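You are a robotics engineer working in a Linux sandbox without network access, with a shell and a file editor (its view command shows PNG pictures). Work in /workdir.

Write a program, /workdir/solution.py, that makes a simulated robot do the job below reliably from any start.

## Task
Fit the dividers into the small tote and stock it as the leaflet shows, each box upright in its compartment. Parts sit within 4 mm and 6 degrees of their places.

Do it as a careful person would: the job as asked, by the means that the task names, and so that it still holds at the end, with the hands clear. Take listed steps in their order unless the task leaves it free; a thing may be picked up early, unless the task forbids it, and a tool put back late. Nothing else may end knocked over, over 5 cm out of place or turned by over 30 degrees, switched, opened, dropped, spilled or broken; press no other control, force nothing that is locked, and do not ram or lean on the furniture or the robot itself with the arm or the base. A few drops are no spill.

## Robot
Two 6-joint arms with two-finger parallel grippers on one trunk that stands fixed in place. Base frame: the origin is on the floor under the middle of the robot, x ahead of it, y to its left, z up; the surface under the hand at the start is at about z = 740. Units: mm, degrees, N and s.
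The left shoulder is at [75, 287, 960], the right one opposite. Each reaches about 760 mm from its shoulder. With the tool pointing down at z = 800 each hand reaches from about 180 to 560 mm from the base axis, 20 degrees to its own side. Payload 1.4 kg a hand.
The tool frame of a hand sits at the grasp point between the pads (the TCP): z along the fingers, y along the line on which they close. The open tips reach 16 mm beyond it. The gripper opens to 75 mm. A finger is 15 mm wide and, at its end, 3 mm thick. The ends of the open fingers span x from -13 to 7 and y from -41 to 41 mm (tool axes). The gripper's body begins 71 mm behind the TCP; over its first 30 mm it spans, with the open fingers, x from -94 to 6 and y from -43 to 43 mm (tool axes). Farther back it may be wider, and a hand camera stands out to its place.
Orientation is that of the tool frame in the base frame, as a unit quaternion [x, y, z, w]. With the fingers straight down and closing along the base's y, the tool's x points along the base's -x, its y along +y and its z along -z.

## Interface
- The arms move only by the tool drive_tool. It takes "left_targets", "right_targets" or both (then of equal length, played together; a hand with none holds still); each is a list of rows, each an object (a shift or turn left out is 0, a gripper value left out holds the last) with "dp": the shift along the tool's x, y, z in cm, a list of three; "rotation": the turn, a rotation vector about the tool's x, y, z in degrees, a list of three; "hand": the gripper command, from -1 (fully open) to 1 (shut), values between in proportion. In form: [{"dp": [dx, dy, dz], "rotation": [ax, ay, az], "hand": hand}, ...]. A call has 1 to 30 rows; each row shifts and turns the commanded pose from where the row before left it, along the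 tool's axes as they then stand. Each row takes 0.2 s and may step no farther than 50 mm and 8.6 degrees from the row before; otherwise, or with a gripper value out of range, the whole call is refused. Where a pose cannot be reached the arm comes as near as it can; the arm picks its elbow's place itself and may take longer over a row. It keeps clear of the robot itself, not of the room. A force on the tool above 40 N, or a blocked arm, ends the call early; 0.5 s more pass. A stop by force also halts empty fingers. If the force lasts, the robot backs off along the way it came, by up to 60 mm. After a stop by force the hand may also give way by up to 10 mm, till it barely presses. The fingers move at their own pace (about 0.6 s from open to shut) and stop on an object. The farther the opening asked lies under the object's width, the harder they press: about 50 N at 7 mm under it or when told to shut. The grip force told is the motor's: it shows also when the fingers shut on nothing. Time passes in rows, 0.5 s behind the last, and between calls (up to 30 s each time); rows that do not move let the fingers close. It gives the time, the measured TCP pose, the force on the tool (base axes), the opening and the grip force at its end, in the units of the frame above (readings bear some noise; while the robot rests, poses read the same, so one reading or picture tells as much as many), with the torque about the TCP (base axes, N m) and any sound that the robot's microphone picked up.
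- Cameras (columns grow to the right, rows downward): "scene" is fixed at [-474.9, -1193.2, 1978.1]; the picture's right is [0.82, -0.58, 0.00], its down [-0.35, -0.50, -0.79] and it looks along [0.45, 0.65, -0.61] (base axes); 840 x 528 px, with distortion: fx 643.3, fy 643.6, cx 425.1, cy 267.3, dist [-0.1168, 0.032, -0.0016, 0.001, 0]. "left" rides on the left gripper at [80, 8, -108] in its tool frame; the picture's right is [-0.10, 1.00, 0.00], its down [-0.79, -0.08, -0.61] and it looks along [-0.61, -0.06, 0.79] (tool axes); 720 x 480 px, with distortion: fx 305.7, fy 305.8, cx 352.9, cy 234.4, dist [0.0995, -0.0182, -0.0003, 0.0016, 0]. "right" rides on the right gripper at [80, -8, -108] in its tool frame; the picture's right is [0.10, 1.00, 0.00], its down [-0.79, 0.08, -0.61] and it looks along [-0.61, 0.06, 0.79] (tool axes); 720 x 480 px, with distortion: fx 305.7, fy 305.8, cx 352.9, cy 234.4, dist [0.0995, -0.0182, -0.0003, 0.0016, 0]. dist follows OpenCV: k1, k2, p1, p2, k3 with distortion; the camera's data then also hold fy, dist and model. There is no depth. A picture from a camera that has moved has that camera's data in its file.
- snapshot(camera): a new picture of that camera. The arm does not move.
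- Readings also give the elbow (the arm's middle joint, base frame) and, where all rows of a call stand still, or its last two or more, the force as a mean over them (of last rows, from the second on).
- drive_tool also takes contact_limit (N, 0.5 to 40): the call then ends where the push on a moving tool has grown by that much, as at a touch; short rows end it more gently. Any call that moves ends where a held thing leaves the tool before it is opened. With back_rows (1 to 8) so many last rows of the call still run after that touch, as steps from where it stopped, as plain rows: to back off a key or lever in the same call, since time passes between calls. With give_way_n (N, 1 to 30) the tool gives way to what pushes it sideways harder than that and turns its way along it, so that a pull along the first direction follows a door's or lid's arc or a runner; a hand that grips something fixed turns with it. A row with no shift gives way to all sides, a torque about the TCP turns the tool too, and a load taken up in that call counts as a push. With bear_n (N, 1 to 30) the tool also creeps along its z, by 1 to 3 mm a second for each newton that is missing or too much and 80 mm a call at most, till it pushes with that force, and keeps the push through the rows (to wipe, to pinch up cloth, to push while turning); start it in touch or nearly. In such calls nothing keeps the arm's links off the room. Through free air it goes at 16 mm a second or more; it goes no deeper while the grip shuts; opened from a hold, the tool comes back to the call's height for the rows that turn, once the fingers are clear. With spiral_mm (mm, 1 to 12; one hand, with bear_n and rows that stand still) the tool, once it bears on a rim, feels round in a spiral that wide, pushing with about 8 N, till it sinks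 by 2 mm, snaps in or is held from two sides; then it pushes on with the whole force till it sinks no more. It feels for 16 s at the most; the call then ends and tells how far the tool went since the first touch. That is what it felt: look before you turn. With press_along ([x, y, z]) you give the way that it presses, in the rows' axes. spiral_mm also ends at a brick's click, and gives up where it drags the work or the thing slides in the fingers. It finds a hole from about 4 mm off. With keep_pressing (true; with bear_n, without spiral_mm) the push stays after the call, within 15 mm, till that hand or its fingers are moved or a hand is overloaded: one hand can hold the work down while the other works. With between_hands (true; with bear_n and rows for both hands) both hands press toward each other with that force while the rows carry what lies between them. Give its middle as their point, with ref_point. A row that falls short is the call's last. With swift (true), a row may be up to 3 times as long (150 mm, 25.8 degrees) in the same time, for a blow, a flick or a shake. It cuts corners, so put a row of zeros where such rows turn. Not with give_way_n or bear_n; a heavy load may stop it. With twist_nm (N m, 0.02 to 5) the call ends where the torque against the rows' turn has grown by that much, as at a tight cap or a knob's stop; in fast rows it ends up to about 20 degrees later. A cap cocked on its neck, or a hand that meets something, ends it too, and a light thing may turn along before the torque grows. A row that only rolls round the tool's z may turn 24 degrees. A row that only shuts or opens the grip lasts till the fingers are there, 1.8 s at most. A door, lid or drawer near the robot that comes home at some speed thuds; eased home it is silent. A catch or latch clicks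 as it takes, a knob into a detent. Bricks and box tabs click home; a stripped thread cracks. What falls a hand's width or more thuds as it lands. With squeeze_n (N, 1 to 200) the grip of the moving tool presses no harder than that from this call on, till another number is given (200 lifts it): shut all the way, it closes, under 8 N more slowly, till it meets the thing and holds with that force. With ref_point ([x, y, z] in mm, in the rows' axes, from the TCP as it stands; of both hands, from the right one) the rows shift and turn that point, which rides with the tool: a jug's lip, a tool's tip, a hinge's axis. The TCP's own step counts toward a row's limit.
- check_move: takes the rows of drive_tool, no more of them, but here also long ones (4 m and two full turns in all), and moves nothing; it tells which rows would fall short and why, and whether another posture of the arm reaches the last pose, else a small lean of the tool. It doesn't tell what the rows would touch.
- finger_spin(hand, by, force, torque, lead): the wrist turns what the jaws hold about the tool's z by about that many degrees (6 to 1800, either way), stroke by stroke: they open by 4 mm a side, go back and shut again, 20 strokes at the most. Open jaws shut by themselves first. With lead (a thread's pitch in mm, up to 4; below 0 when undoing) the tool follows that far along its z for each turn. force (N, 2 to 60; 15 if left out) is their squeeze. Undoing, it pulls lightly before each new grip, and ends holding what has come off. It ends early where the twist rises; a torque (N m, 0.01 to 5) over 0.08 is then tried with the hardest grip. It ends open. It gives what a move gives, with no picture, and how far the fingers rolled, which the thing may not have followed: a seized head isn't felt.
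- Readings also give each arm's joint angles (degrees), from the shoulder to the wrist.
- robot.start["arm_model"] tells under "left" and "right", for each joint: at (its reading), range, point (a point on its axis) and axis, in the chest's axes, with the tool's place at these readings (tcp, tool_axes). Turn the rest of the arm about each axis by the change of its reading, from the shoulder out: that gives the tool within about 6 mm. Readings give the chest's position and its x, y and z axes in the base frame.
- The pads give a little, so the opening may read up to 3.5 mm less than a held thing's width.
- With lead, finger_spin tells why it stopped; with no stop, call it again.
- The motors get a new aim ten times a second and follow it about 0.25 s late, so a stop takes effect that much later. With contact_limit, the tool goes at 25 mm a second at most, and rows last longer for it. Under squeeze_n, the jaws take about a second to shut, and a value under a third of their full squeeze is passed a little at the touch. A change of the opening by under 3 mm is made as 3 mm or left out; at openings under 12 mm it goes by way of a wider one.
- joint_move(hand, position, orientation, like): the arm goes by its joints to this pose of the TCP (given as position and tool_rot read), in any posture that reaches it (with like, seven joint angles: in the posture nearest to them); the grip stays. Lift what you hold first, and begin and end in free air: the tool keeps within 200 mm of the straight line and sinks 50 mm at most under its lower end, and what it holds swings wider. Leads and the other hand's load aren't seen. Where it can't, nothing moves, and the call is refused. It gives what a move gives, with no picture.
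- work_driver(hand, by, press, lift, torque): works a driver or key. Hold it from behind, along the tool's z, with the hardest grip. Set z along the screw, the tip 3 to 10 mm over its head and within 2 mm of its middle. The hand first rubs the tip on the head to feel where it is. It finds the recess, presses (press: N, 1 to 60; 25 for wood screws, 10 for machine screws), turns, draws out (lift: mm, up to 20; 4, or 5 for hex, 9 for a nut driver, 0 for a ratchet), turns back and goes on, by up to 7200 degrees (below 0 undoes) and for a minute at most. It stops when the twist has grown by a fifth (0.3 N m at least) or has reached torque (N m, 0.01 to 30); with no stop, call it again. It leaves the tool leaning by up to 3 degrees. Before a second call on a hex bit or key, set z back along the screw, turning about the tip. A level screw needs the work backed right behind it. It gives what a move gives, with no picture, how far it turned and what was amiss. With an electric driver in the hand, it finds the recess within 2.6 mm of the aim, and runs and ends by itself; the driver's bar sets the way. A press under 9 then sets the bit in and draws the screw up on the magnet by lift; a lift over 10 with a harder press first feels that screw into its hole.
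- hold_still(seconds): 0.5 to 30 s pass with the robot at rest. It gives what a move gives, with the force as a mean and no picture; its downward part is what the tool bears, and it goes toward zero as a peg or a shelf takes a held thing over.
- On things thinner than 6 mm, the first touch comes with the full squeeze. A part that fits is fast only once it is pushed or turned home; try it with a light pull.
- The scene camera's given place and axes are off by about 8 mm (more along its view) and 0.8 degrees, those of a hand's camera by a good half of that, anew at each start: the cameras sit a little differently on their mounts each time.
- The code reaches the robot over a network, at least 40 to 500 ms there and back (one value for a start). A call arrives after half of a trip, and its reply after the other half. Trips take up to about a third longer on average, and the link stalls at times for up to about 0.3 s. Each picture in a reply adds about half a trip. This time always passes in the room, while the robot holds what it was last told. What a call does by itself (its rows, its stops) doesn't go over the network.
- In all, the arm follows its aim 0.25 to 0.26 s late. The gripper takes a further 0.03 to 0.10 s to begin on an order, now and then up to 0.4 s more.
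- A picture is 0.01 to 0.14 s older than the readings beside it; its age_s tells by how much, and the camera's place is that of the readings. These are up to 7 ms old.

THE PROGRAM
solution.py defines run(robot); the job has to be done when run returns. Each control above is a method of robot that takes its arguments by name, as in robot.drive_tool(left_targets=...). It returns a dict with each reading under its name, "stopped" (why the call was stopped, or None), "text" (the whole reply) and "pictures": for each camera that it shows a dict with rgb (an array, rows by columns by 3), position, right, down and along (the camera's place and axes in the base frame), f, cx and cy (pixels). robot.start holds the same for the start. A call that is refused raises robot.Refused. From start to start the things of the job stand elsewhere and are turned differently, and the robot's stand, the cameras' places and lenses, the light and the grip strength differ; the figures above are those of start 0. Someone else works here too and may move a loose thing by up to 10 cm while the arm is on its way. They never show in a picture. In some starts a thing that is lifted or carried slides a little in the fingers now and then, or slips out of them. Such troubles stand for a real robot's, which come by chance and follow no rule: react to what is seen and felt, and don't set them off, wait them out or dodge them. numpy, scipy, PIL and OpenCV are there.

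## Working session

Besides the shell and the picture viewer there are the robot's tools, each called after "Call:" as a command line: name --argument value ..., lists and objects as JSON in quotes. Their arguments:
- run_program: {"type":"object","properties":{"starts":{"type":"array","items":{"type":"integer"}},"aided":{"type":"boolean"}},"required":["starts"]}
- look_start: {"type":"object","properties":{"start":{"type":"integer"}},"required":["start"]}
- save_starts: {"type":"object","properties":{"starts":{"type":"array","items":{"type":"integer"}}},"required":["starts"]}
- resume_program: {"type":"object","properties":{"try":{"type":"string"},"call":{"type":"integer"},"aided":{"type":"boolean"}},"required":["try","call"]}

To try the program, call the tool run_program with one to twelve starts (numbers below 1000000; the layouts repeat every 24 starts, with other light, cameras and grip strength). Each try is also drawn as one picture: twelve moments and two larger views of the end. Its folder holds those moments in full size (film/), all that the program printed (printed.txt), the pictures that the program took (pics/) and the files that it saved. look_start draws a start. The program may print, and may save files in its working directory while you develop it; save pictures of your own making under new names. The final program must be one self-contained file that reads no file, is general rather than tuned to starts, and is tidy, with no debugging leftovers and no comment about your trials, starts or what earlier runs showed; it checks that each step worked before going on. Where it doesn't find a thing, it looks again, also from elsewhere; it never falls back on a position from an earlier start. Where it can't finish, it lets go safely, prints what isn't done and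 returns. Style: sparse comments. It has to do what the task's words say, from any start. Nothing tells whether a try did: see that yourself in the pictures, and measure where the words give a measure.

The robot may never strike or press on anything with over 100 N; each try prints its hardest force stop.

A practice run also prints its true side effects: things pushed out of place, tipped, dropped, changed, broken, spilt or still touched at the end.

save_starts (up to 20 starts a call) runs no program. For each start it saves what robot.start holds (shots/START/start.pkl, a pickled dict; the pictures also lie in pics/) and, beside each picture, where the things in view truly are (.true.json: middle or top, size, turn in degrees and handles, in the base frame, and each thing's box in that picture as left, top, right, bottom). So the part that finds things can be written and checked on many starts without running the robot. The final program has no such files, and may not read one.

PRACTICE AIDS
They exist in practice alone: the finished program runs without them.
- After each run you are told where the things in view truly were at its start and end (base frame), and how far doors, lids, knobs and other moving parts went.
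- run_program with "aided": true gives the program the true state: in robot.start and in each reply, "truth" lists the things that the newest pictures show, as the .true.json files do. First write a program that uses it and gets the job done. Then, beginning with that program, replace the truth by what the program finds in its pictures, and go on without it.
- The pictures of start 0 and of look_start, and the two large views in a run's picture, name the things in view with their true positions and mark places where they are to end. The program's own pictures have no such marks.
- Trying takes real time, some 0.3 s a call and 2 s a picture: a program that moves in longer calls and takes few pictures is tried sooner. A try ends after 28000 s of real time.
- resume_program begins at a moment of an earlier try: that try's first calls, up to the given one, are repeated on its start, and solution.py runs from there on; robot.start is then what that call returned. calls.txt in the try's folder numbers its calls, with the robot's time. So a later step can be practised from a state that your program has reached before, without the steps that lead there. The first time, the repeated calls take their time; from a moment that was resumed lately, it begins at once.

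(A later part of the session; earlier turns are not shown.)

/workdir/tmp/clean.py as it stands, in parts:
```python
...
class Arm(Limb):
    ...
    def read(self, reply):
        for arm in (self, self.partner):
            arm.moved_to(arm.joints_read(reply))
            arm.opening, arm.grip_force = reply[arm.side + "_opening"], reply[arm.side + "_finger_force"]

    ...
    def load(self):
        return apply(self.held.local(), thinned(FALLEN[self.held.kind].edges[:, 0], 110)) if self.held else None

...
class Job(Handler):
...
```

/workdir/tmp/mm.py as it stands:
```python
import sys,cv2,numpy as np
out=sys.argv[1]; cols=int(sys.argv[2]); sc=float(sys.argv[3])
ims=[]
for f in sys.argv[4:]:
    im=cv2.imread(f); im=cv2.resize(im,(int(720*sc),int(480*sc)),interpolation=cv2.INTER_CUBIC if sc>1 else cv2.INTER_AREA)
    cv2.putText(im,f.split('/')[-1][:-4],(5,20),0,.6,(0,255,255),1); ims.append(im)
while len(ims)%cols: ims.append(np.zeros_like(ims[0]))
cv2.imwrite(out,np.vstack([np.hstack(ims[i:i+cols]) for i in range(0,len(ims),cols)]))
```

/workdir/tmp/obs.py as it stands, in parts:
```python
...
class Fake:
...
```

Call:
run_program --starts '[240,241,242,243,244,245,246,247]'

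```text
start 240: the program ran to its end; ended at 2458 s after 645 calls; force stops 0; side effects: none; picture: runs/036_start240/film.png
truly, at the start (base frame, mm): small tote middle [454.0, -41.0, 775.0], turned 90.0 degrees; long divider middle [186.0, -32.0, 776.0], turned -91.0 degrees; long divider middle [230.0, -33.0, 776.0], turned -91.0 degrees; short divider middle [358.0, 251.0, 776.0], turned -82.0 degrees; short divider middle [401.0, 257.0, 776.0], turned -82.0 degrees; short divider middle [445.0, 263.0, 776.0], turned -82.0 degrees; candle bulb box middle [204.0, -234.0, 788.0], turned 155.0 degrees; candle bulb box middle [629.0, 240.0, 788.0], turned 171.0 degrees; gauze box middle [285.0, -278.0, 787.0], turned -3.0 degrees; loose tea box middle [294.0, -73.0, 786.0], turned -171.0 degrees; hand cream box middle [430.0, -327.0, 784.0], turned 92.0 degrees; ear plug box middle [549.0, -481.0, 783.0], turned 164.0 degrees; loose tea box middle [272.0, 449.0, 786.0], turned -160.0 degrees; hand cream box middle [389.0, -258.0, 784.0], turned -94.0 degrees; ear plug box middle [348.0, -418.0, 783.0], turned 125.0 degrees; small battery box middle [602.0, -359.0, 782.0], turned -41.0 degrees
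truly, at the end (base frame, mm): small tote middle [454.0, -41.0, 775.0], turned 90.0 degrees; long divider middle [199.0, -21.0, 776.0], turned -105.0 degrees; long divider middle [487.0, -42.0, 774.0], turned -90.0 degrees; short divider middle [358.0, 251.0, 776.0], turned -82.0 degrees; short divider middle [401.0, 257.0, 776.0], turned -82.0 degrees; short divider middle [445.0, 263.0, 776.0], turned -82.0 degrees; candle bulb box middle [204.0, -234.0, 788.0], turned 155.0 degrees; candle bulb box middle [629.0, 240.0, 788.0], turned 171.0 degrees; gauze box middle [285.0, -278.0, 787.0], turned -3.0 degrees; loose tea box middle [294.0, -73.0, 786.0], turned -171.0 degrees; hand cream box middle [430.0, -327.0, 784.0], turned 92.0 degrees; ear plug box middle [549.0, -481.0, 783.0], turned 164.0 degrees; loose tea box middle [272.0, 449.0, 786.0], turned -160.0 degrees; hand cream box middle [389.0, -258.0, 784.0], turned -94.0 degrees; ear plug box middle [348.0, -418.0, 783.0], turned 125.0 degrees; small battery box middle [602.0, -359.0, 782.0], turned -41.0 degrees
the long divider is not seen at its place
not found: long divider
not found: long divider
not found: long divider
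not found: long divider
not found: long divider
not found: long divider
not found: long divider
Not in place: long divider, short divider, short divider, short divider, blue box, blue box, pink box, red box, orange box, purple box, red box, orange box, purple box, green box, green box

start 241: the program ran to its end; ended at 1935 s after 686 calls; force stops 0; side effects: none; picture: runs/036_start241/film.png
truly, at the start (base frame, mm): small tote middle [533.0, 65.0, 775.0], turned -87.0 degrees; long divider middle [316.0, -25.0, 776.0], turned -93.0 degrees; long divider middle [360.0, -28.0, 776.0], turned -93.0 degrees; short divider middle [503.0, 396.0, 776.0], turned -89.0 degrees; short divider middle [547.0, 396.0, 776.0], turned -89.0 degrees; short divider middle [591.0, 397.0, 776.0], turned -89.0 degrees; candle bulb box middle [471.0, -272.0, 788.0], turned 108.0 degrees; candle bulb box middle [396.0, 317.0, 788.0], turned -174.0 degrees; gauze box middle [596.0, -209.0, 787.0], turned -127.0 degrees; loose tea box middle [358.0, -236.0, 786.0], turned 114.0 degrees; hand cream box middle [588.0, -348.0, 784.0], turned 13.0 degrees; ear plug box middle [481.0, -374.0, 783.0], turned 109.0 degrees; loose tea box middle [283.0, 203.0, 786.0], turned -74.0 degrees; hand cream box middle [475.0, -185.0, 784.0], turned 49.0 degrees; ear plug box middle [385.0, -336.0, 783.0], turned 174.0 degrees; small battery box middle [739.0, -371.0, 782.0], turned -97.0 degrees
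truly, at the end (base frame, mm): small tote middle [535.0, 63.0, 775.0], turned -87.0 degrees; long divider middle [502.0, 61.0, 774.0], turned -87.0 degrees; long divider middle [568.0, 64.0, 774.0], turned -87.0 degrees; short divider middle [539.0, -12.0, 774.0], turned -177.0 degrees; short divider middle [531.0, 137.0, 774.0], turned -177.0 degrees; short divider middle [535.0, 63.0, 774.0], turned -177.0 degrees; candle bulb box middle [599.0, 102.0, 792.0], turned -177.0 degrees; candle bulb box middle [597.0, 177.0, 792.0], turned -177.0 degrees; gauze box middle [601.0, 30.0, 791.0], turned -87.0 degrees; loose tea box middle [540.0, -48.0, 790.0], turned 93.0 degrees; hand cream box middle [465.0, 171.0, 788.0], turned 2.0 degrees; ear plug box middle [533.0, 99.0, 787.0], turned -177.0 degrees; loose tea box middle [606.0, -45.0, 790.0], turned -177.0 degrees; hand cream box middle [531.0, 174.0, 788.0], turned 3.0 degrees; ear plug box middle [467.0, 98.0, 787.0], turned -177.0 degrees; small battery box middle [471.0, 23.0, 786.0], turned -87.0 degrees
The tote is divided and stocked.

start 242: the program ran to its end; ended at 2270 s after 802 calls; force stops 0; side effects: none; picture: runs/036_start242/film.png
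truly, at the start (base frame, mm): small tote middle [528.0, 96.0, 775.0], turned -95.0 degrees; long divider middle [298.0, 194.0, 776.0], turned -108.0 degrees; long divider middle [340.0, 180.0, 776.0], turned -108.0 degrees; short divider middle [488.0, 389.0, 776.0], turned -77.0 degrees; short divider middle [531.0, 399.0, 776.0], turned -77.0 degrees; short divider middle [573.0, 409.0, 776.0], turned -77.0 degrees; candle bulb box middle [471.0, -211.0, 788.0], turned -179.0 degrees; candle bulb box middle [378.0, 392.0, 788.0], turned 147.0 degrees; gauze box middle [696.0, -220.0, 787.0], turned 68.0 degrees; loose tea box middle [285.0, -128.0, 786.0], turned 155.0 degrees; hand cream box middle [590.0, -158.0, 784.0], turned -11.0 degrees; ear plug box middle [302.0, -242.0, 783.0], turned 121.0 degrees; loose tea box middle [394.0, 529.0, 786.0], turned -85.0 degrees; hand cream box middle [581.0, -363.0, 784.0], turned 54.0 degrees; ear plug box middle [308.0, -344.0, 783.0], turned 135.0 degrees; small battery box middle [391.0, -296.0, 782.0], turned 7.0 degrees
truly, at the end (base frame, mm): small tote middle [528.0, 98.0, 775.0], turned -95.0 degrees; long divider middle [495.0, 100.0, 774.0], turned -95.0 degrees; long divider middle [560.0, 94.0, 774.0], turned -95.0 degrees; short divider middle [534.0, 171.0, 774.0], turned -5.0 degrees; short divider middle [521.0, 24.0, 774.0], turned -5.0 degrees; short divider middle [528.0, 98.0, 774.0], turned -5.0 degrees; candle bulb box middle [597.0, 128.0, 792.0], turned -5.0 degrees; candle bulb box middle [603.0, 203.0, 792.0], turned 175.0 degrees; gauze box middle [591.0, 55.0, 791.0], turned 85.0 degrees; loose tea box middle [584.0, -18.0, 790.0], turned 85.0 degrees; hand cream box middle [471.0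, 214.0, 788.0], turned 175.0 degrees; ear plug box middle [532.0, 135.0, 787.0], turned 175.0 degrees; loose tea box middle [519.0, -14.0, 790.0], turned -95.0 degrees; hand cream box middle [537.0, 208.0, 788.0], turned 175.0 degrees; ear plug box middle [465.0, 142.0, 787.0], turned 85.0 degrees; small battery box middle [452.0, -7.0, 786.0], turned 85.0 degrees
the fingers do not get round the pink box
the orange box is not seen at its place
the pink box is not seen at its place
The tote is divided and stocked.

start 243: the program ran to its end; ended at 1782 s after 623 calls; force stops 0; side effects: none; picture: runs/036_start243/film.png
truly, at the start (base frame, mm): small tote middle [467.0, -51.0, 775.0], turned -77.0 degrees; long divider middle [230.0, -91.0, 776.0], turned -79.0 degrees; long divider middle [273.0, -83.0, 776.0], turned -79.0 degrees; short divider middle [410.0, 251.0, 776.0], turned -89.0 degrees; short divider middle [454.0, 252.0, 776.0], turned -89.0 degrees; short divider middle [498.0, 253.0, 776.0], turned -89.0 degrees; candle bulb box middle [250.0, -335.0, 788.0], turned 117.0 degrees; candle bulb box middle [564.0, 211.0, 788.0], turned -107.0 degrees; gauze box middle [453.0, -553.0, 787.0], turned -13.0 degrees; loose tea box middle [301.0, -436.0, 786.0], turned -158.0 degrees; hand cream box middle [566.0, -445.0, 784.0], turned 20.0 degrees; ear plug box middle [292.0, -584.0, 783.0], turned 127.0 degrees; loose tea box middle [290.0, 237.0, 786.0], turned 61.0 degrees; hand cream box middle [489.0, -282.0, 784.0], turned -55.0 degrees; ear plug box middle [221.0, -429.0, 783.0], turned -168.0 degrees; small battery box middle [429.0, -439.0, 782.0], turned 133.0 degrees
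truly, at the end (base frame, mm): small tote middle [467.0, -51.0, 775.0], turned -77.0 degrees; long divider middle [499.0, -45.0, 774.0], turned -77.0 degrees; long divider middle [436.0, -59.0, 774.0], turned 103.0 degrees; short divider middle [484.0, -124.0, 774.0], turned -167.0 degrees; short divider middle [451.0, 21.0, 774.0], turned 12.0 degrees; short divider middle [468.0, -51.0, 774.0], turned 13.0 degrees; candle bulb box middle [523.0, -2.0, 792.0], turned -167.0 degrees; candle bulb box middle [507.0, 73.0, 792.0], turned -78.0 degrees; gauze box middle [538.0, -72.0, 791.0], turned 12.0 degrees; loose tea box middle [555.0, -145.0, 790.0], turned -167.0 degrees; hand cream box middle [441.0, 58.0, 788.0], turned 12.0 degrees; ear plug box middle [459.0, -14.0, 787.0], turned 102.0 degrees; loose tea box middle [490.0, -159.0, 790.0], turned 13.0 degrees; hand cream box middle [378.0, 43.0, 788.0], turned -77.0 degrees; ear plug box middle [395.0, -29.0, 787.0], turned -168.0 degrees; small battery box middle [411.0, -101.0, 786.0], turned 103.0 degrees
the red box is not seen at its place
The tote is divided and stocked.

start 244: the program ran to its end; ended at 1543 s after 592 calls; force stops 0; side effects: none; picture: runs/036_start244/film.png
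truly, at the start (base frame, mm): small tote middle [488.0, 36.0, 775.0], turned -81.0 degrees; long divider middle [245.0, 18.0, 776.0], turned -103.0 degrees; long divider middle [288.0, 8.0, 776.0], turned -103.0 degrees; short divider middle [371.0, 404.0, 776.0], turned -122.0 degrees; short divider middle [408.0, 381.0, 776.0], turned -122.0 degrees; short divider middle [445.0, 357.0, 776.0], turned -122.0 degrees; candle bulb box middle [565.0, -236.0, 788.0], turned -49.0 degrees; candle bulb box middle [283.0, 212.0, 788.0], turned -78.0 degrees; gauze box middle [402.0, -441.0, 787.0], turned -119.0 degrees; loose tea box middle [625.0, -347.0, 786.0], turned 84.0 degrees; hand cream box middle [291.0, -447.0, 784.0], turned 174.0 degrees; ear plug box middle [223.0, -296.0, 783.0], turned -162.0 degrees; loose tea box middle [610.0, 392.0, 786.0], turned 159.0 degrees; hand cream box middle [719.0, -222.0, 784.0], turned 112.0 degrees; ear plug box middle [348.0, -350.0, 783.0], turned -155.0 degrees; small battery box middle [429.0, -286.0, 782.0], turned -12.0 degrees
truly, at the end (base frame, mm): small tote middle [488.0, 36.0, 775.0], turned -81.0 degrees; long divider middle [456.0, 31.0, 774.0], turned -81.0 degrees; long divider middle [520.0, 41.0, 774.0], turned -81.0 degrees; short divider middle [488.0, 36.0, 774.0], turned -171.0 degrees; short divider middle [477.0, 109.0, 774.0], turned -171.0 degrees; short divider middle [499.0, -38.0, 774.0], turned -171.0 degrees; candle bulb box middle [547.0, 82.0, 792.0], turned 9.0 degrees; candle bulb box middle [535.0, 155.0, 792.0], turned 9.0 degrees; gauze box middle [558.0, 8.0, 791.0], turned -81.0 degrees; loose tea box middle [568.0, -64.0, 790.0], turned 99.0 degrees; hand cream box middle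 [406.0, 136.0, 788.0], turned -81.0 degrees; ear plug box middle [417.0, 63.0, 787.0], turned 99.0 degrees; loose tea box middle [505.0, -74.0, 790.0], turned -171.0 degrees; hand cream box middle [471.0, 146.0, 788.0], turned 99.0 degrees; ear plug box middle [482.0, 73.0, 787.0], turned -171.0 degrees; small battery box middle [440.0, -85.0, 786.0], turned -81.0 degrees
right arm: stopped in row 6 (right hand): the held thing left the tool; the commanded pose is now the measured one
The tote is divided and stocked.

start 245: the program ran to its end; ended at 1835 s after 617 calls; force stops 0; side effects: none; picture: runs/036_start245/film.png
truly, at the start (base frame, mm): small tote middle [455.0, 41.0, 775.0], turned 94.0 degrees; long divider middle [245.0, -16.0, 776.0], turned -80.0 degrees; long divider middle [288.0, -8.0, 776.0], turned -80.0 degrees; short divider middle [467.0, 337.0, 776.0], turned -68.0 degrees; short divider middle [508.0, 353.0, 776.0], turned -68.0 degrees; short divider middle [548.0, 369.0, 776.0], turned -68.0 degrees; candle bulb box middle [311.0, -328.0, 788.0], turned 28.0 degrees; candle bulb box middle [264.0, 224.0, 788.0], turned 147.0 degrees; gauze box middle [605.0, -380.0, 787.0], turned 44.0 degrees; loose tea box middle [244.0, -437.0, 786.0], turned 142.0 degrees; hand cream box middle [513.0, -208.0, 784.0], turned -117.0 degrees; ear plug box middle [426.0, -484.0, 783.0], turned 20.0 degrees; loose tea box middle [291.0, 365.0, 786.0], turned -119.0 degrees; hand cream box middle [419.0, -197.0, 784.0], turned 39.0 degrees; ear plug box middle [419.0, -336.0, 783.0], turned 94.0 degrees; small battery box middle [635.0, -261.0, 782.0], turned -65.0 degrees
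truly, at the end (base frame, mm): small tote middle [454.0, 41.0, 775.0], turned 94.0 degrees; long divider middle [422.0, 38.0, 774.0], turned -86.0 degrees; long divider middle [488.0, 43.0, 774.0], turned -86.0 degrees; short divider middle [449.0, 115.0, 774.0], turned 4.0 degrees; short divider middle [455.0, 41.0, 774.0], turned 4.0 degrees; short divider middle [460.0, -33.0, 774.0], turned 4.0 degrees; candle bulb box middle [517.0, 82.0, 792.0], turned 94.0 degrees; candle bulb box middle [512.0, 158.0, 792.0], turned -176.0 degrees; gauze box middle [521.0, 10.0, 791.0], turned 5.0 degrees; loose tea box middle [528.0, -66.0, 790.0], turned 94.0 degrees; hand cream box middle [380.0, 146.0, 788.0], turned -86.0 degrees; ear plug box middle [451.0, 78.0, 787.0], turned 4.0 degrees; loose tea box middle [462.0, -70.0, 790.0], turned -175.0 degrees; hand cream box middle [447.0, 152.0, 788.0], turned 94.0 degrees; ear plug box middle [386.0, 72.0, 787.0], turned -176.0 degrees; small battery box middle [396.0, -76.0, 786.0], turned -86.0 degrees
The tote is divided and stocked.

start 246: the program ran to its end; ended at 1670 s after 624 calls; force stops 0; side effects: none; picture: runs/036_start246/film.png
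truly, at the start (base frame, mm): small tote middle [504.0, -72.0, 775.0], turned -92.0 degrees; long divider middle [267.0, -52.0, 776.0], turned -81.0 degrees; long divider middle [311.0, -45.0, 776.0], turned -81.0 degrees; short divider middle [447.0, 238.0, 776.0], turned -119.0 degrees; short divider middle [485.0, 217.0, 776.0], turned -119.0 degrees; short divider middle [524.0, 195.0, 776.0], turned -119.0 degrees; candle bulb box middle [591.0, -308.0, 788.0], turned 89.0 degrees; candle bulb box middle [307.0, 151.0, 788.0], turned 148.0 degrees; gauze box middle [402.0, -340.0, 787.0], turned 40.0 degrees; loose tea box middle [422.0, -527.0, 786.0], turned -76.0 degrees; hand cream box middle [491.0, -351.0, 784.0], turned -135.0 degrees; ear plug box middle [300.0, -243.0, 783.0], turned -100.0 degrees; loose tea box middle [297.0, 235.0, 786.0], turned 103.0 degrees; hand cream box middle [221.0, -247.0, 784.0], turned -104.0 degrees; ear plug box middle [241.0, -323.0, 783.0], turned -83.0 degrees; small battery box middle [237.0, -442.0, 782.0], turned 90.0 degrees
truly, at the end (base frame, mm): small tote middle [505.0, -72.0, 775.0], turned -92.0 degrees; long divider middle [472.0, -71.0, 774.0], turned -92.0 degrees; long divider middle [538.0, -74.0, 774.0], turned 88.0 degrees; short divider middle [505.0, -73.0, 774.0], turned 178.0 degrees; short divider middle [502.0, -147.0, 774.0], turned 178.0 degrees; short divider middle [508.0, 2.0, 774.0], turned 178.0 degrees; candle bulb box middle [572.0, -38.0, 792.0], turned 88.0 degrees; candle bulb box middle [573.0, 36.0, 792.0], turned 178.0 degrees; gauze box middle [569.0, -112.0, 791.0], turned -2.0 degrees; loose tea box middle [567.0, -185.0, 790.0], turned -92.0 degrees; hand cream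 box middle [443.0, 41.0, 788.0], turned -92.0 degrees; ear plug box middle [442.0, -32.0, 787.0], turned 178.0 degrees; loose tea box middle [501.0, -184.0, 790.0], turned -2.0 degrees; hand cream box middle [509.0, 38.0, 788.0], turned -2.0 degrees; ear plug box middle [507.0, -34.0, 787.0], turned -2.0 degrees; small battery box middle [438.0, -107.0, 786.0], turned 88.0 degrees
The tote is divided and stocked.

start 247: the program ran to its end; ended at 2017 s after 679 calls; force stops 0; side effects: none; picture: runs/036_start247/film.png
truly, at the start (base frame, mm): small tote middle [447.0, -132.0, 775.0], turned -92.0 degrees; long divider middle [238.0, -187.0, 776.0], turned -77.0 degrees; long divider middle [281.0, -177.0, 776.0], turned -77.0 degrees; short divider middle [468.0, 174.0, 776.0], turned -107.0 degrees; short divider middle [510.0, 161.0, 776.0], turned -107.0 degrees; short divider middle [552.0, 148.0, 776.0], turned -107.0 degrees; candle bulb box middle [339.0, -633.0, 788.0], turned 45.0 degrees; candle bulb box middle [260.0, 277.0, 788.0], turned -162.0 degrees; gauze box middle [405.0, -340.0, 787.0], turned -69.0 degrees; loose tea box middle [242.0, -429.0, 786.0], turned 35.0 degrees; hand cream box middle [697.0, -537.0, 784.0], turned 7.0 degrees; ear plug box middle [473.0, -535.0, 783.0], turned -95.0 degrees; loose tea box middle [355.0, 197.0, 786.0], turned -76.0 degrees; hand cream box middle [698.0, -456.0, 784.0], turned -103.0 degrees; ear plug box middle [514.0, -349.0, 783.0], turned 96.0 degrees; small battery box middle [392.0, -443.0, 782.0], turned 117.0 degrees
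truly, at the end (base frame, mm): small tote middle [448.0, -132.0, 775.0], turned -92.0 degrees; long divider middle [415.0, -129.0, 774.0], turned 88.0 degrees; long divider middle [481.0, -132.0, 774.0], turned -92.0 degrees; short divider middle [448.0, -131.0, 774.0], turned 178.0 degrees; short divider middle [451.0, -57.0, 774.0], turned 178.0 degrees; short divider middle [445.0, -205.0, 774.0], turned 178.0 degrees; candle bulb box middle [514.0, -97.0, 792.0], turned -2.0 degrees; candle bulb box middle [519.0, -23.0, 792.0], turned -92.0 degrees; gauze box middle [510.0, -171.0, 791.0], turned -2.0 degrees; loose tea box middle [507.0, -245.0, 790.0], turned 88.0 degrees; hand cream box middle [451.0, -21.0, 788.0], turned -3.0 degrees; ear plug box middle [449.0, -94.0, 787.0], turned -93.0 degrees; loose tea box middle [442.0, -242.0, 790.0], turned -92.0 degrees; hand cream box middle [386.0, -17.0, 788.0], turned -92.0 degrees; ear plug box middle [384.0, -92.0, 787.0], turned -2.0 degrees; small battery box middle [377.0, -240.0, 786.0], turned 88.0 degrees
the short divider is not seen at its place
the purple box is not seen at its place
right arm: stopped in row 6 (right hand): the held thing left the tool; the commanded pose is now the measured one
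right arm: stopped in row 7 (right hand): the held thing left the tool; the commanded pose is now the measured one
The tote is divided and stocked.
```

```bash
cd /workdir/runs/036_start240 && ls | head; ls pics | wc -l; ls pics | grep png | head -70 | tr '\n' ' '; sed -n 1,175p calls.txt | cut -c1-110 | grep -n "snapshot" | wc -l; head -5 calls.txt
```

```text
calls.txt
film
film.png
pics
printed.txt
solution.py
502
000_left.png 000_right.png 000_scene.png 007_right.png 010_right.png 013_right.png 016_right.png 021_left.png 023_left.png 026_left.png 030_left.png 036_right.png 039_right.png 042_right.png 052_right.png 057_right.png 060_right.png 062_right.png 066_right.png 068_right.png 071_left.png 075_left.png 076_right.png 078_left.png 079_right.png 084_left.png 085_right.png 087_left.png 088_right.png 091_left.png 092_right.png 094_left.png 095_right.png 098_left.png 099_right.png 103_right.png 104_left.png 110_right.png 111_right.png 112_right.png 115_right.png 118_right.png 121_right.png 123_left.png 127_right.png 130_right.png 134_left.png 136_right.png 140_left.png 144_left.png 148_right.png 150_right.png 153_right.png 157_right.png 160_left.png 162_right.png 166_left.png 169_right.png 172_right.png 174_right.png 176_right.png 179_right.png 183_left.png 185_left.png 187_left.png 191_right.png 195_right.png 197_right.png 200_right.png 203_right.png 70
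1 5.4 s joint_move
2 7.3 s drive_tool
3 8.9 s joint_move
4 14.0 s drive_tool
5 14.4 s snapshot
```

View /workdir/runs/036_start240/film.png

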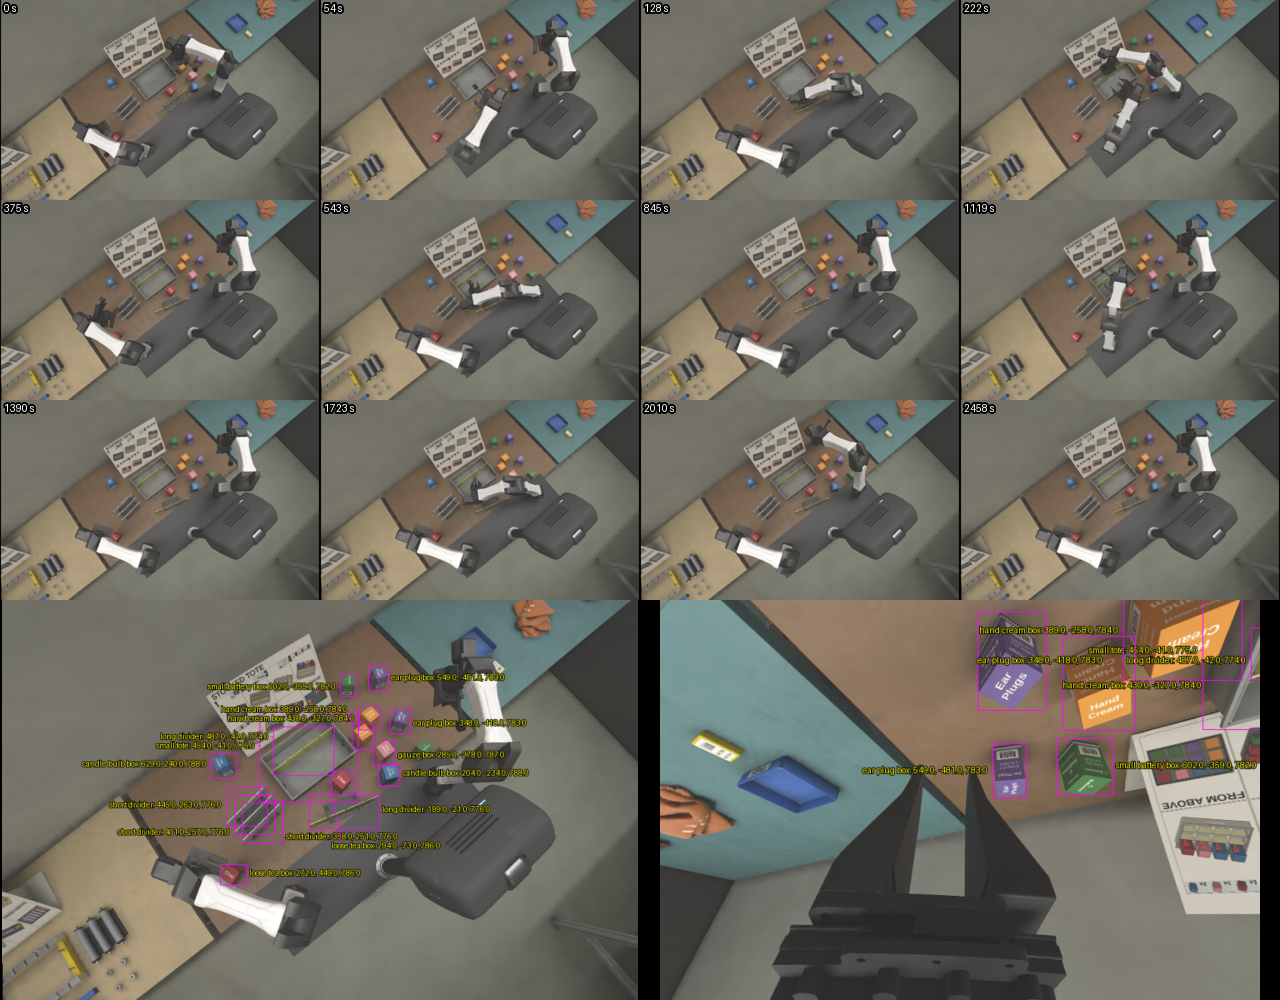

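```bash
cd /workdir && sed -n '366,545p' mod/f_world.py; sed -n '36,60p' mod/f_world.py
```

```text
        return lens.cover([apply(inverse(camera) @ T, half * CORNERS)
                           for thing in things for T, half in thing.solids()], 4)

    def scatter(self, arm, view, mask, turns, points, levels):
        """Middles for a turned shape at these heights that bring these points of it onto pixels of the mask,
        and which of them are worth a try."""
        camera, pixels = arm.camera.pose(), np.argwhere(mask & ~view.covered)[:, ::-1]
        if len(pixels) < 120:
            return None, np.zeros(0, bool)
        rays = view.lens.rays(pixels[RNG.integers(len(pixels), size=len(turns))]) @ camera[:3, :3].T
        points = apply(turns, points[RNG.integers(len(points), size=(len(turns), 1))])[:, 0]
        ranges = (levels + points[:, 2] - camera[2, 3]) / np.minimum(rays[:, 2], -1e-3)
        middles = camera[:3, 3] + rays * ranges[:, None] - points
        near = ((middles[:, :2] > WORK_AREA[0]) & (middles[:, :2] < WORK_AREA[1])).all(1)
        near &= (ranges > 50) & (ranges * norm(rays) < 620)
        return middles, near & (near.mean() * len(pixels) >= 80)

    def guess_standing(self, arm, view, kind, taken):
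        """The likeliest pose on the table of a thing of this kind among the pixels not yet explained."""
        shape, back = SHAPES[kind], inverse(arm.camera.pose())
        level, edges = TABLE + 6 * (kind in DIVIDERS) + shape.half[2], thinned(shape.edges, 70)
        fresh = view.tints[shape.tint] & ~taken
        yaws = RNG.uniform(-90, 90, 3000) * (0.4 if kind in ("tote", "leaflet") else 1)
        middles, near = self.scatter(arm, view, fresh, turn(Z, yaws), shape.top, level)
        if not near.any():
            return None

        def poses(v):
            return shift(v[..., 0], v[..., 1], level) @ turn(Z, v[..., 2])

        def score(v, tolerance):
            T = back @ poses(v)
            at, loom = view.sample(T, shape.skin)
            return (view.edge_score(T, edges, tolerance)
                    + ((loom > 0) * np.where(fresh[at], 0.5, -0.8)).sum(-1) * 40 / len(shape.skin))

        sigma = np.array([5, 5, 250 / shape.half.max()])
        best = climb(score, np.column_stack([middles[:, :2], yaws])[near], sigma, 12, 500)
        return poses(best) if score(best[None], 3)[0] > 4 else None

    def promise(self, view, tint):
        """How much each pixel speaks for an unknown thing of this tint."""
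        tinted = cv2.morphologyEx(view.tints[tint].astype(np.uint8), cv2.MORPH_OPEN, np.ones((3, 3), np.uint8))
        tinted = cv2.morphologyEx(tinted, cv2.MORPH_CLOSE, np.ones((15, 15), np.uint8)) > 0
        known = self.extent(view.lens, view.camera, self.things)
        alike = self.extent(view.lens, view.camera, [thing for thing in self.things if FALLEN[thing.kind].tint == tint])
        if tint == "white":  # so are the tote, the leaflet and the lettering
            tote = apply(inverse(view.camera) @ self.tote.pose(), self.tote.shape.half * CORNERS)
            known = alike = known | view.lens.cover([tote], 0)
        return np.where(tinted & ~alike, 1.0, np.where(known, -0.2, -1.2))

    def guess_fallen(self, arm, view, kind):
        """Likely poses, of any tilt and height, of a thing of this kind; earlier views add their support."""
        shape, count = FALLEN[kind], 5000
        edges, area = thinned(shape.edges, 80), 8 * (shape.half.prod() / shape.half).sum() / len(shape.skin)
        promises = {shot: self.promise(shot, shape.tint) for shot in self.recent}
        flat = RNG.random((count, 1)) < 0.4
        turns = np.column_stack([RNG.uniform(-180, 180, count), [0, 90] + RNG.normal(0, 25, (count, 2)) * ~flat])
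        turns = pose(rotation=Rotation.from_euler("ZYX", turns, degrees=True).as_matrix())
        levels = TABLE + abs(turns[:, 2, :3]) @ shape.half + RNG.uniform(0, 90, count) * RNG.integers(2, size=count)
        middles, near = self.scatter(arm, view, promises[view] > 0, turns, shape.skin[:, 0], levels)
        crowds = [pose(middles[near]) @ turns[near]] * 3 if near.any() else []
        if kind in DIVIDERS and kind in self.dropped:
            last = self.dropped[kind]
            tumbles = RNG.normal(size=(count, 6)) * (15, 15, 0, 20, 15, 8) * RNG.uniform(0.3, 2, (count, 1))
            crowds += [shift(z=RNG.uniform(TABLE, TABLE + 100, count) - last[2, 3]) @ last @ from_twist(tumbles)] * 2

        def poses(v):
            """Each guess is the direction and the depth of the middle, and the rotation, as the camera sees them."""
            return view.camera @ from_twist(np.concatenate([v[..., :2] * v[..., 2:3], v[..., 2:]], -1))

        def support(shot, T, tolerance):
            seen = inverse(shot.camera) @ T
            at, loom = shot.sample(seen, shape.skin)
            weight = area * np.median(seen[:, 2, 3]) ** 2 / 250
            return shot.edge_score(seen, edges, tolerance) + weight * (loom * promises[shot][at]).sum(-1)

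        def score(v, tolerance):
            T = poses(v)
            lowest = T[:, 2, 3] - abs(T[:, 2, :3]) @ shape.half - TABLE
            return (support(view, T, tolerance) - abs(lowest - np.clip(lowest, 0, 100))
                    + sum(np.maximum(support(shot, T, tolerance), 0) for shot in self.recent[1:]))

        for crowd in crowds:
            crowd = to_twist(inverse(view.camera) @ RNG.permutation(crowd)[:count // 2])
            crowd = crowd[crowd[:, 2] > 60]
            crowd[:, :2] /= crowd[:, 2:3]
            if len(crowd) > 20:
                yield poses(climb(score, crowd, np.array([0.02, 0.02, 14, 9, 9, 9]), 20, 800, 9))

    def seen_before(self, thing):
        """Whether the edges of a thing also show in a recent view from elsewhere."""
        edges = thing.shape.edges
        for view in self.recent[1:]:
            seen, points = inverse(view.camera) @ thing.pose(), apply(thing.pose(), edges[:, 0])
            clear = view.lens.locate(apply(seen, edges[:, 0]), view.covered)[1]
            clear &= ~hidden(view.camera[:3, 3], points, self.solids())
            self.notes.append(("before", clear.sum(), view.edge_score(seen[None], edges[clear], 4)[0] / max(clear.sum(), 1)))
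            if view.edge_score(seen[None], edges[clear], 4)[0] > 0.25 * max(clear.sum(), 60):
                return True
        return False

    def may_stand(self, kind, T):
        """Whether a thing can have come to stand there since the first pictures."""
        if kind in ("tote", "leaflet"):
            return not self.calibrated or all(norm((T - known.pose())[:3, 3]) < 130 for known in self.of_kind(kind))
        return not (self.surveyed and self.over_tote(T[:3, 3]))

    def convincing(self, arm, view, thing):
        """Fits a supposed thing to the picture, and tells whether it is plainly there."""
        self.track(arm, view, [thing], 0.7, search=thing.parent is not None)
        share, worst, count = self.agreement(arm, view, thing)
        self.notes.append(("new", thing.kind, thing.pose()[:3, 3].round(), *np.round([share, worst, count], 2), False))
        if share < 0.7 or worst < 0.5 or count < 34:
            return False
        if self.plain(arm, view, thing):
            self.notes.append(("new", thing.kind, thing.pose()[:3, 3].round(), *np.round([share, worst, count], 2), True))
            return True
        if self.plain(arm, view, thing, 0):
            self.leads.append((thing.kind, thing.pose()))
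        return False

    def adopt(self, thing, rivals):
        """Lets a new find take the place of what was wrongly believed to be there."""
        if self.surveyed and len(thing.shape.marks):
            thing.top_proof = 0
        if thing.kind in ("tote", "leaflet") and len(self.of_kind(thing.kind)) > 1:
            rivals = rivals + self.of_kind(thing.kind)[:1]
        for other in set(rivals):
            if other.kind == thing.kind:
                for child in self.things:
                    child.parent = thing if child.parent is other else child.parent
            self.forget(other)
        return thing

    def discover(self, arm, view, shares):
        """Adds the things that stand on the table in the picture and were not known there."""
        taken = self.extent(arm.lens, arm.camera.pose(), [thing for thing, share in shares.items() if share > 0.5])
        for kind in ("purple", "blue", "green", "orange", "red", "tote", "leaflet", "long", "short"):
            tries = 2
            while tries > 0 and self.state.unused and (kind in BOXES or COUNTS[kind] > sum(
                    shares.get(thing, 1) > 0.5 for thing in self.of_kind(kind))):
                T = self.guess_standing(arm, view, kind, taken)
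                if T is None:
                    break
                before, plausible = self.state.copy(), self.may_stand(kind, T)
                thing = Thing(self.state, kind, None, T, (25, 25, 0.1, 0.05, 0.05, 10))
                rivals = [other for other in self.things if self.overlap(thing, other)]
                self.things = [other for other in self.things if other not in rivals] + [thing]
                found = plausible and self.convincing(arm, view, thing) and all(
                    not other.seated and (other.kind == kind or shares.get(other, 0) < 0.5) for other in rivals)
                taken |= self.extent(arm.lens, arm.camera.pose(), [thing])
                self.things += rivals
                if found:
                    shares[self.adopt(thing, rivals)] = 1
                else:
                    self.state.restore(before)
                    self.forget(thing)
                tries -= 0.2 if found else 1

    def seek(self, arm, view, kind, shares):
        """Looks for a missing thing in its places in the tote, and then in any pose at all."""
        if kind in ("tote", "leaflet") or not self.of_kind("tote"):
            return
        for parent, anchor in itertools.chain([(self.tote, local) for name, local in SLOTS if name == kind],
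                                              ((None, T) for T in self.guess_fallen(arm, view, kind))):
            before = self.state.copy()
            thing = Thing(self.state, kind, parent, anchor, 0, fallen=not parent)
            thing.loosen(thing.freedom()[0])
            self.things.append(thing)
            if (self.convincing(arm, view, thing) and (parent or kind in BOXES or self.seen_before(thing))
                    and not any(self.overlap(thing, other) for other in self.things[:-1])):
                shares[self.adopt(thing, [])] = 1
                return
            self.state.restore(before)
            self.forget(thing)


class World(Finder):
    def see(self, arm, picture):
        self.recent, self.dropped = [], {}  # views since something was last lost; where things left the fingers

    @property
    def tote(self):
        return self.of_kind("tote")[0]

    def of_kind(self, kind):
        return [thing for thing in self.things if thing.kind == kind]

    def in_stand(self, kind):
        return [divider for divider in self.of_kind(kind) if not divider.parent and not divider.fallen]

    def missing(self):
        return [kind for kind, count in COUNTS.items() if len(self.of_kind(kind)) < count]

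    def solids(self, but=()):
        return [solid for thing in self.things if thing not in but for solid in thing.solids()]

    def over_tote(self, points):
        return np.any([(abs(apply(inverse(tote.pose()), np.atleast_2d(points))[:, :2]) < tote.shape.half[:2]).all(1)
                       for tote in self.of_kind("tote")], 0)

    def on_ground(self, points, margin):
        return np.array([cv2.pointPolygonTest(self.ground, point[:2].tolist(), True) > margin for point in points])
```

```bash
cd /workdir/runs/036_start240/pics && python ../../../tmp/mm.py ../../../tmp/m.png 4 0.55 036_right.png 039_right.png 042_right.png 052_right.png 057_right.png 060_right.png 104_left.png 110_right.png 111_right.png 112_right.png 115_right.png 118_right.png 121_right.png 123_left.png 127_right.png 130_right.png; cat 110_right.json; ls | grep -v png | head -5; cat ../../../tmp/o3.py; sed -n 40,70p ../../../tmp/obs.py
```

```text
{"position": [226.5, -116.6, 964.4], "right": [-0.9823, 0.1869, 0.0057], "down": [0.1289, 0.6547, 0.7448], "along": [0.1355, 0.7324, -0.6672], "f": 305.7, "cx": 352.9, "cy": 234.4, "fy": 305.8, "dist": [0.0995, -0.0182, -0.0003, 0.0016, 0], "model": "radial", "age_s": 0.039}000_left.json
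000_right.json
000_scene.json
007_right.json
010_right.json
exec(open('/workdir/tmp/obs.py').read())
run=sys.argv[1];log=open(f'/workdir/runs/{run}/log.txt').read()
est=[(m[0],np.array(m[1].split(),float)) for m in re.findall(r'FINAL (\w+) \[(.*?)\]',log)]
hist=[]
for o in observe(run,keep=11):
    w=o.w
    if w.of_kind('tote') and w.tote in o.sh: hist.append((o.n,o.sh[w.tote]))
    if o.n%12==0 and w.of_kind('tote'):
        lea=w.of_kind('leaflet')[0].pose()
        print(o.n,to_twist(inverse(lea)@w.tote.pose())[[0,1,5]],round(np.mean([s for n,s in hist[-8:]]),2),[to_twist(inverse(w.tote.pose())@t.pose())[1].round(1).item() for t in w.things if t.seated],flush=True)
d=[]
for t in w.things:
    if t.kind in BOXES and t.rides:
        p=t.local()[:3,3];e=min((v[:3] for k,v in est if k==t.kind),key=lambda v:norm(v-p));d.append((p-e)[:2])
print(run,'replay minus log',np.median(d,0),len(d),'mean share',np.mean([s for n,s in hist[-100:]]))
            elif not w.over_tote(T[:3,3]): T=shift(*T[:2,3],776)@turn(Z,heading(T))
            if job.grips(arm,t) and hand!=0.3: w.set_free(arm,T)
            else: w.lose(t);arm.held=None
        arm.read(r)
        if hand is not None and hand>=0.99 and w.things:
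            t=min([t for t in w.things if t.kind not in('tote','leaflet')],key=lambda t:gap(T0[:3,3],t.solids()))
            if gap(T0[:3,3],t.solids())<12 and job.grips(arm,t): w.take_up(arm,t,inverse(T0)@t.pose())
        elif arm.held:
            t=arm.held
            if not job.grips(arm,t): w.lose(t);arm.held=None
            elif abs(arm.q-q0).max()>9: t.loosen(t.leeway(1.5,1.5,.15))
            elif abs(arm.q-q0).max()>.9:
                t.loosen(t.leeway(.4,.4,.1))
                if t.kind in DIVIDERS and w.of_kind('tote'): (w.jostle() if hasattr(w,'jostle') else w.tote.loosen((.7,.7,0,0,0,.3)))
def errors(o):
    """position errors of the things that the picture confirms, relative to the truth"""
    out={}
    for t,s in o.sh.items():
        c=[u for u in o.truth if NAMES.get(u['name'])==t.kind]
        if c: 
            u=min(c,key=lambda u:norm(t.pose()[:3,3]-u['centre']));out[t]=t.pose()[:3,3]-u['centre']
    return out
```

View /workdir/tmp/m.png

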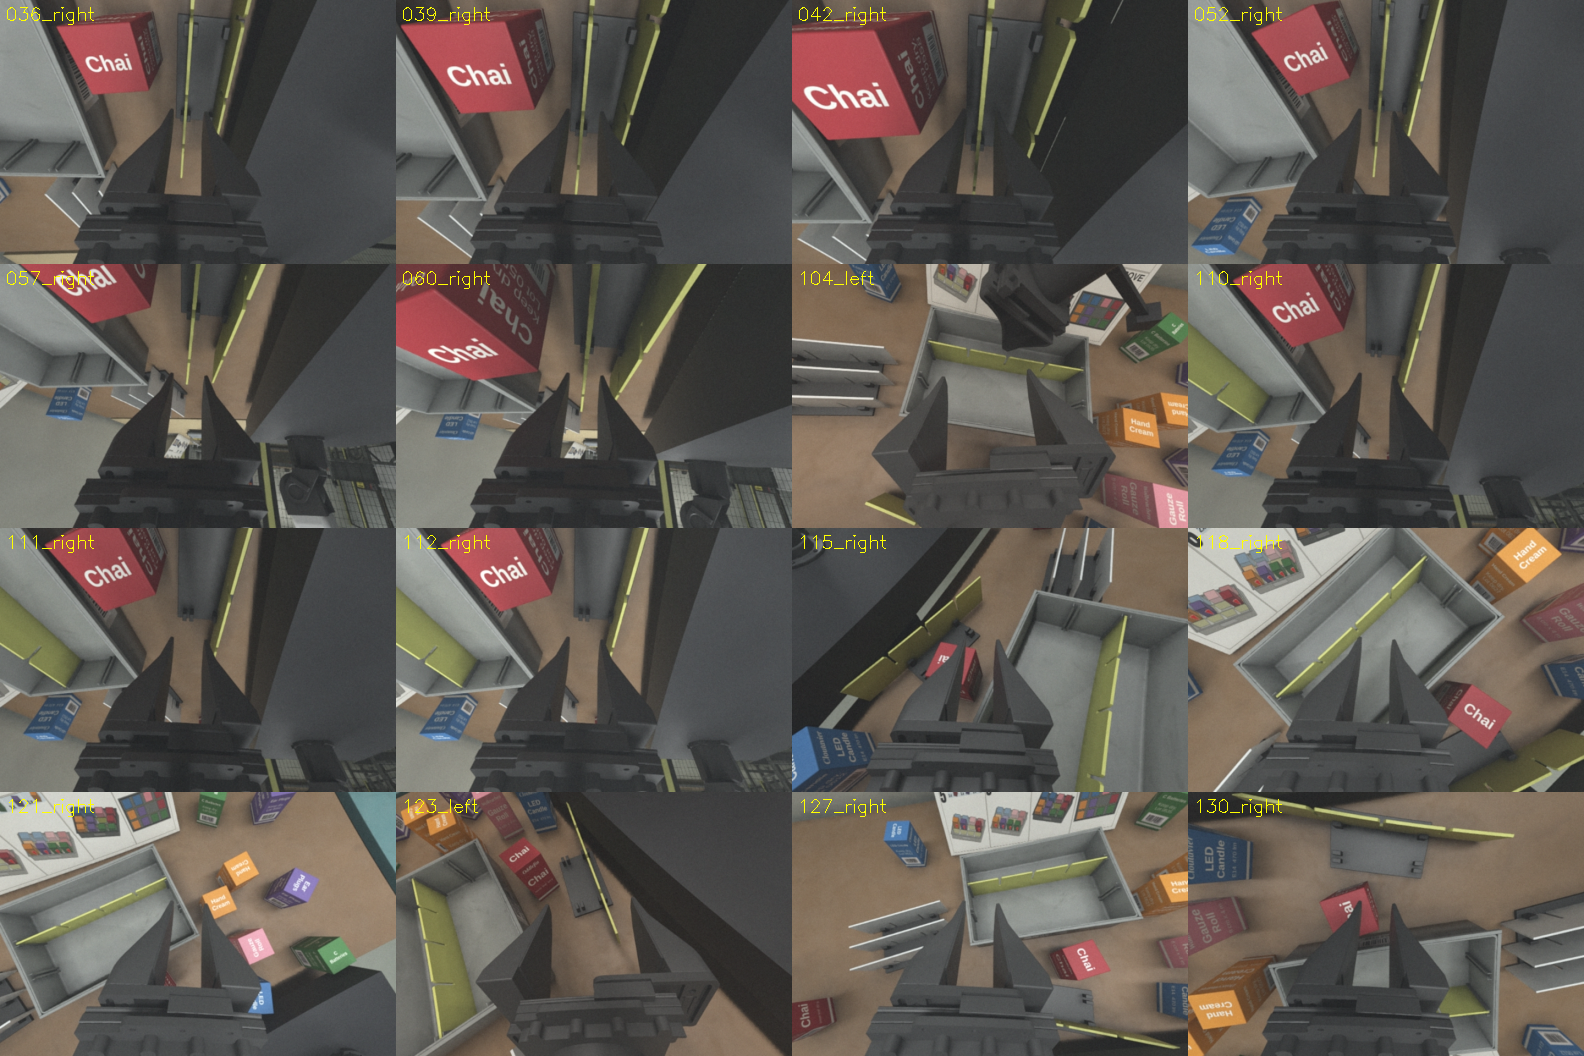

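```bash
cd /workdir && cat > tmp/rp.py <<'E'
"""replays the pictures of a clean run"""
exec(open('/workdir/tmp/obs.py').read())
import json
from PIL import Image
def pic(run,name):
    p=json.load(open(f'/workdir/runs/{run}/pics/{name}.json'));p['rgb']=np.array(Image.open(f'/workdir/runs/{run}/pics/{name}.png').convert('RGB'));return p
def names(run): return sorted(f[:-4] for f in os.listdir(f'/workdir/runs/{run}/pics') if f.endswith('png') and 'scene' not in f)
def begin(run,start):
    st=pickle.load(open(f'/workdir/shots/{start}/start.pkl','rb'));job=Job(Fake(st));return job,job.world,{a.side:a for a in job.arms}
E
ls shots | tr '\n' ' '; sed -n 28,125p runs/036_start240/calls.txt | tr '\n' ';' | sed 's/drive_tool/d/g'
```

```text
0 1 10 11 12 13 14 15 16 17 18 19 2 20 21 22 23 3 4 5 6 7 8 9 28 118.5 s d;29 118.9 s snapshot;30 121.0 s d;31 127.9 s d;32 131.2 s d;33 136.3 s d;34 137.8 s d;35 139.5 s d;36 140.9 s d;37 141.3 s snapshot;38 146.4 s d;39 148.8 s d;40 149.9 s joint_move;41 150.3 s snapshot;42 157.6 s d;43 158.0 s snapshot;44 164.2 s d;45 164.6 s snapshot;46 166.6 s d;47 169.2 s d;48 169.5 s snapshot;49 174.8 s d;50 175.2 s snapshot;51 185.3 s d;52 185.7 s snapshot;53 193.2 s d;54 198.3 s d;55 198.6 s snapshot;56 200.1 s snapshot;57 207.4 s d;58 207.8 s snapshot;59 209.8 s snapshot;60 216.9 s d;61 222.0 s d;62 222.3 s snapshot;63 223.9 s snapshot;64 231.1 s d;65 231.4 s snapshot;66 232.9 s snapshot;67 240.3 s d;68 240.7 s snapshot;69 242.1 s snapshot;70 249.5 s d;71 249.9 s snapshot;72 251.1 s snapshot;73 258.0 s d;74 258.3 s snapshot;75 259.6 s snapshot;76 262.6 s d;77 264.2 s d;78 265.9 s d;79 266.3 s snapshot;80 268.3 s snapshot;81 277.8 s d;82 279.1 s d;83 282.0 s d;84 283.0 s joint_move;85 283.5 s snapshot;86 285.5 s snapshot;87 287.8 s snapshot;88 295.9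 s d;89 296.3 s snapshot;90 306.2 s d;91 307.6 s d;92 308.0 s snapshot;93 314.1 s d;94 314.5 s snapshot;95 321.6 s d;96 322.0 s snapshot;97 328.5 s d;98 331.4 s d;99 331.7 s snapshot;100 341.7 s d;101 345.7 s d;102 346.0 s snapshot;103 352.4 s d;104 356.5 s d;105 356.9 s snapshot;106 365.2 s d;107 365.6 s snapshot;108 375.0 s d;109 377.2 s d;110 377.6 s snapshot;111 384.4 s d;112 390.1 s d;113 391.2 s joint_move;114 391.6 s snapshot;115 400.3 s d;116 405.4 s d;117 405.9 s snapshot;118 410.6 s d;119 411.0 s snapshot;120 417.9 s d;121 419.0 s joint_move;122 419.5 s snapshot;123 426.5 s d;124 429.8 s d;125 430.1 s snapshot;
```

Call:
save_starts --starts '[240]'

```text
shots/240: start.pkl, pics/000_scene.true.json, pics/000_right.true.json, pics/000_left.true.json
```

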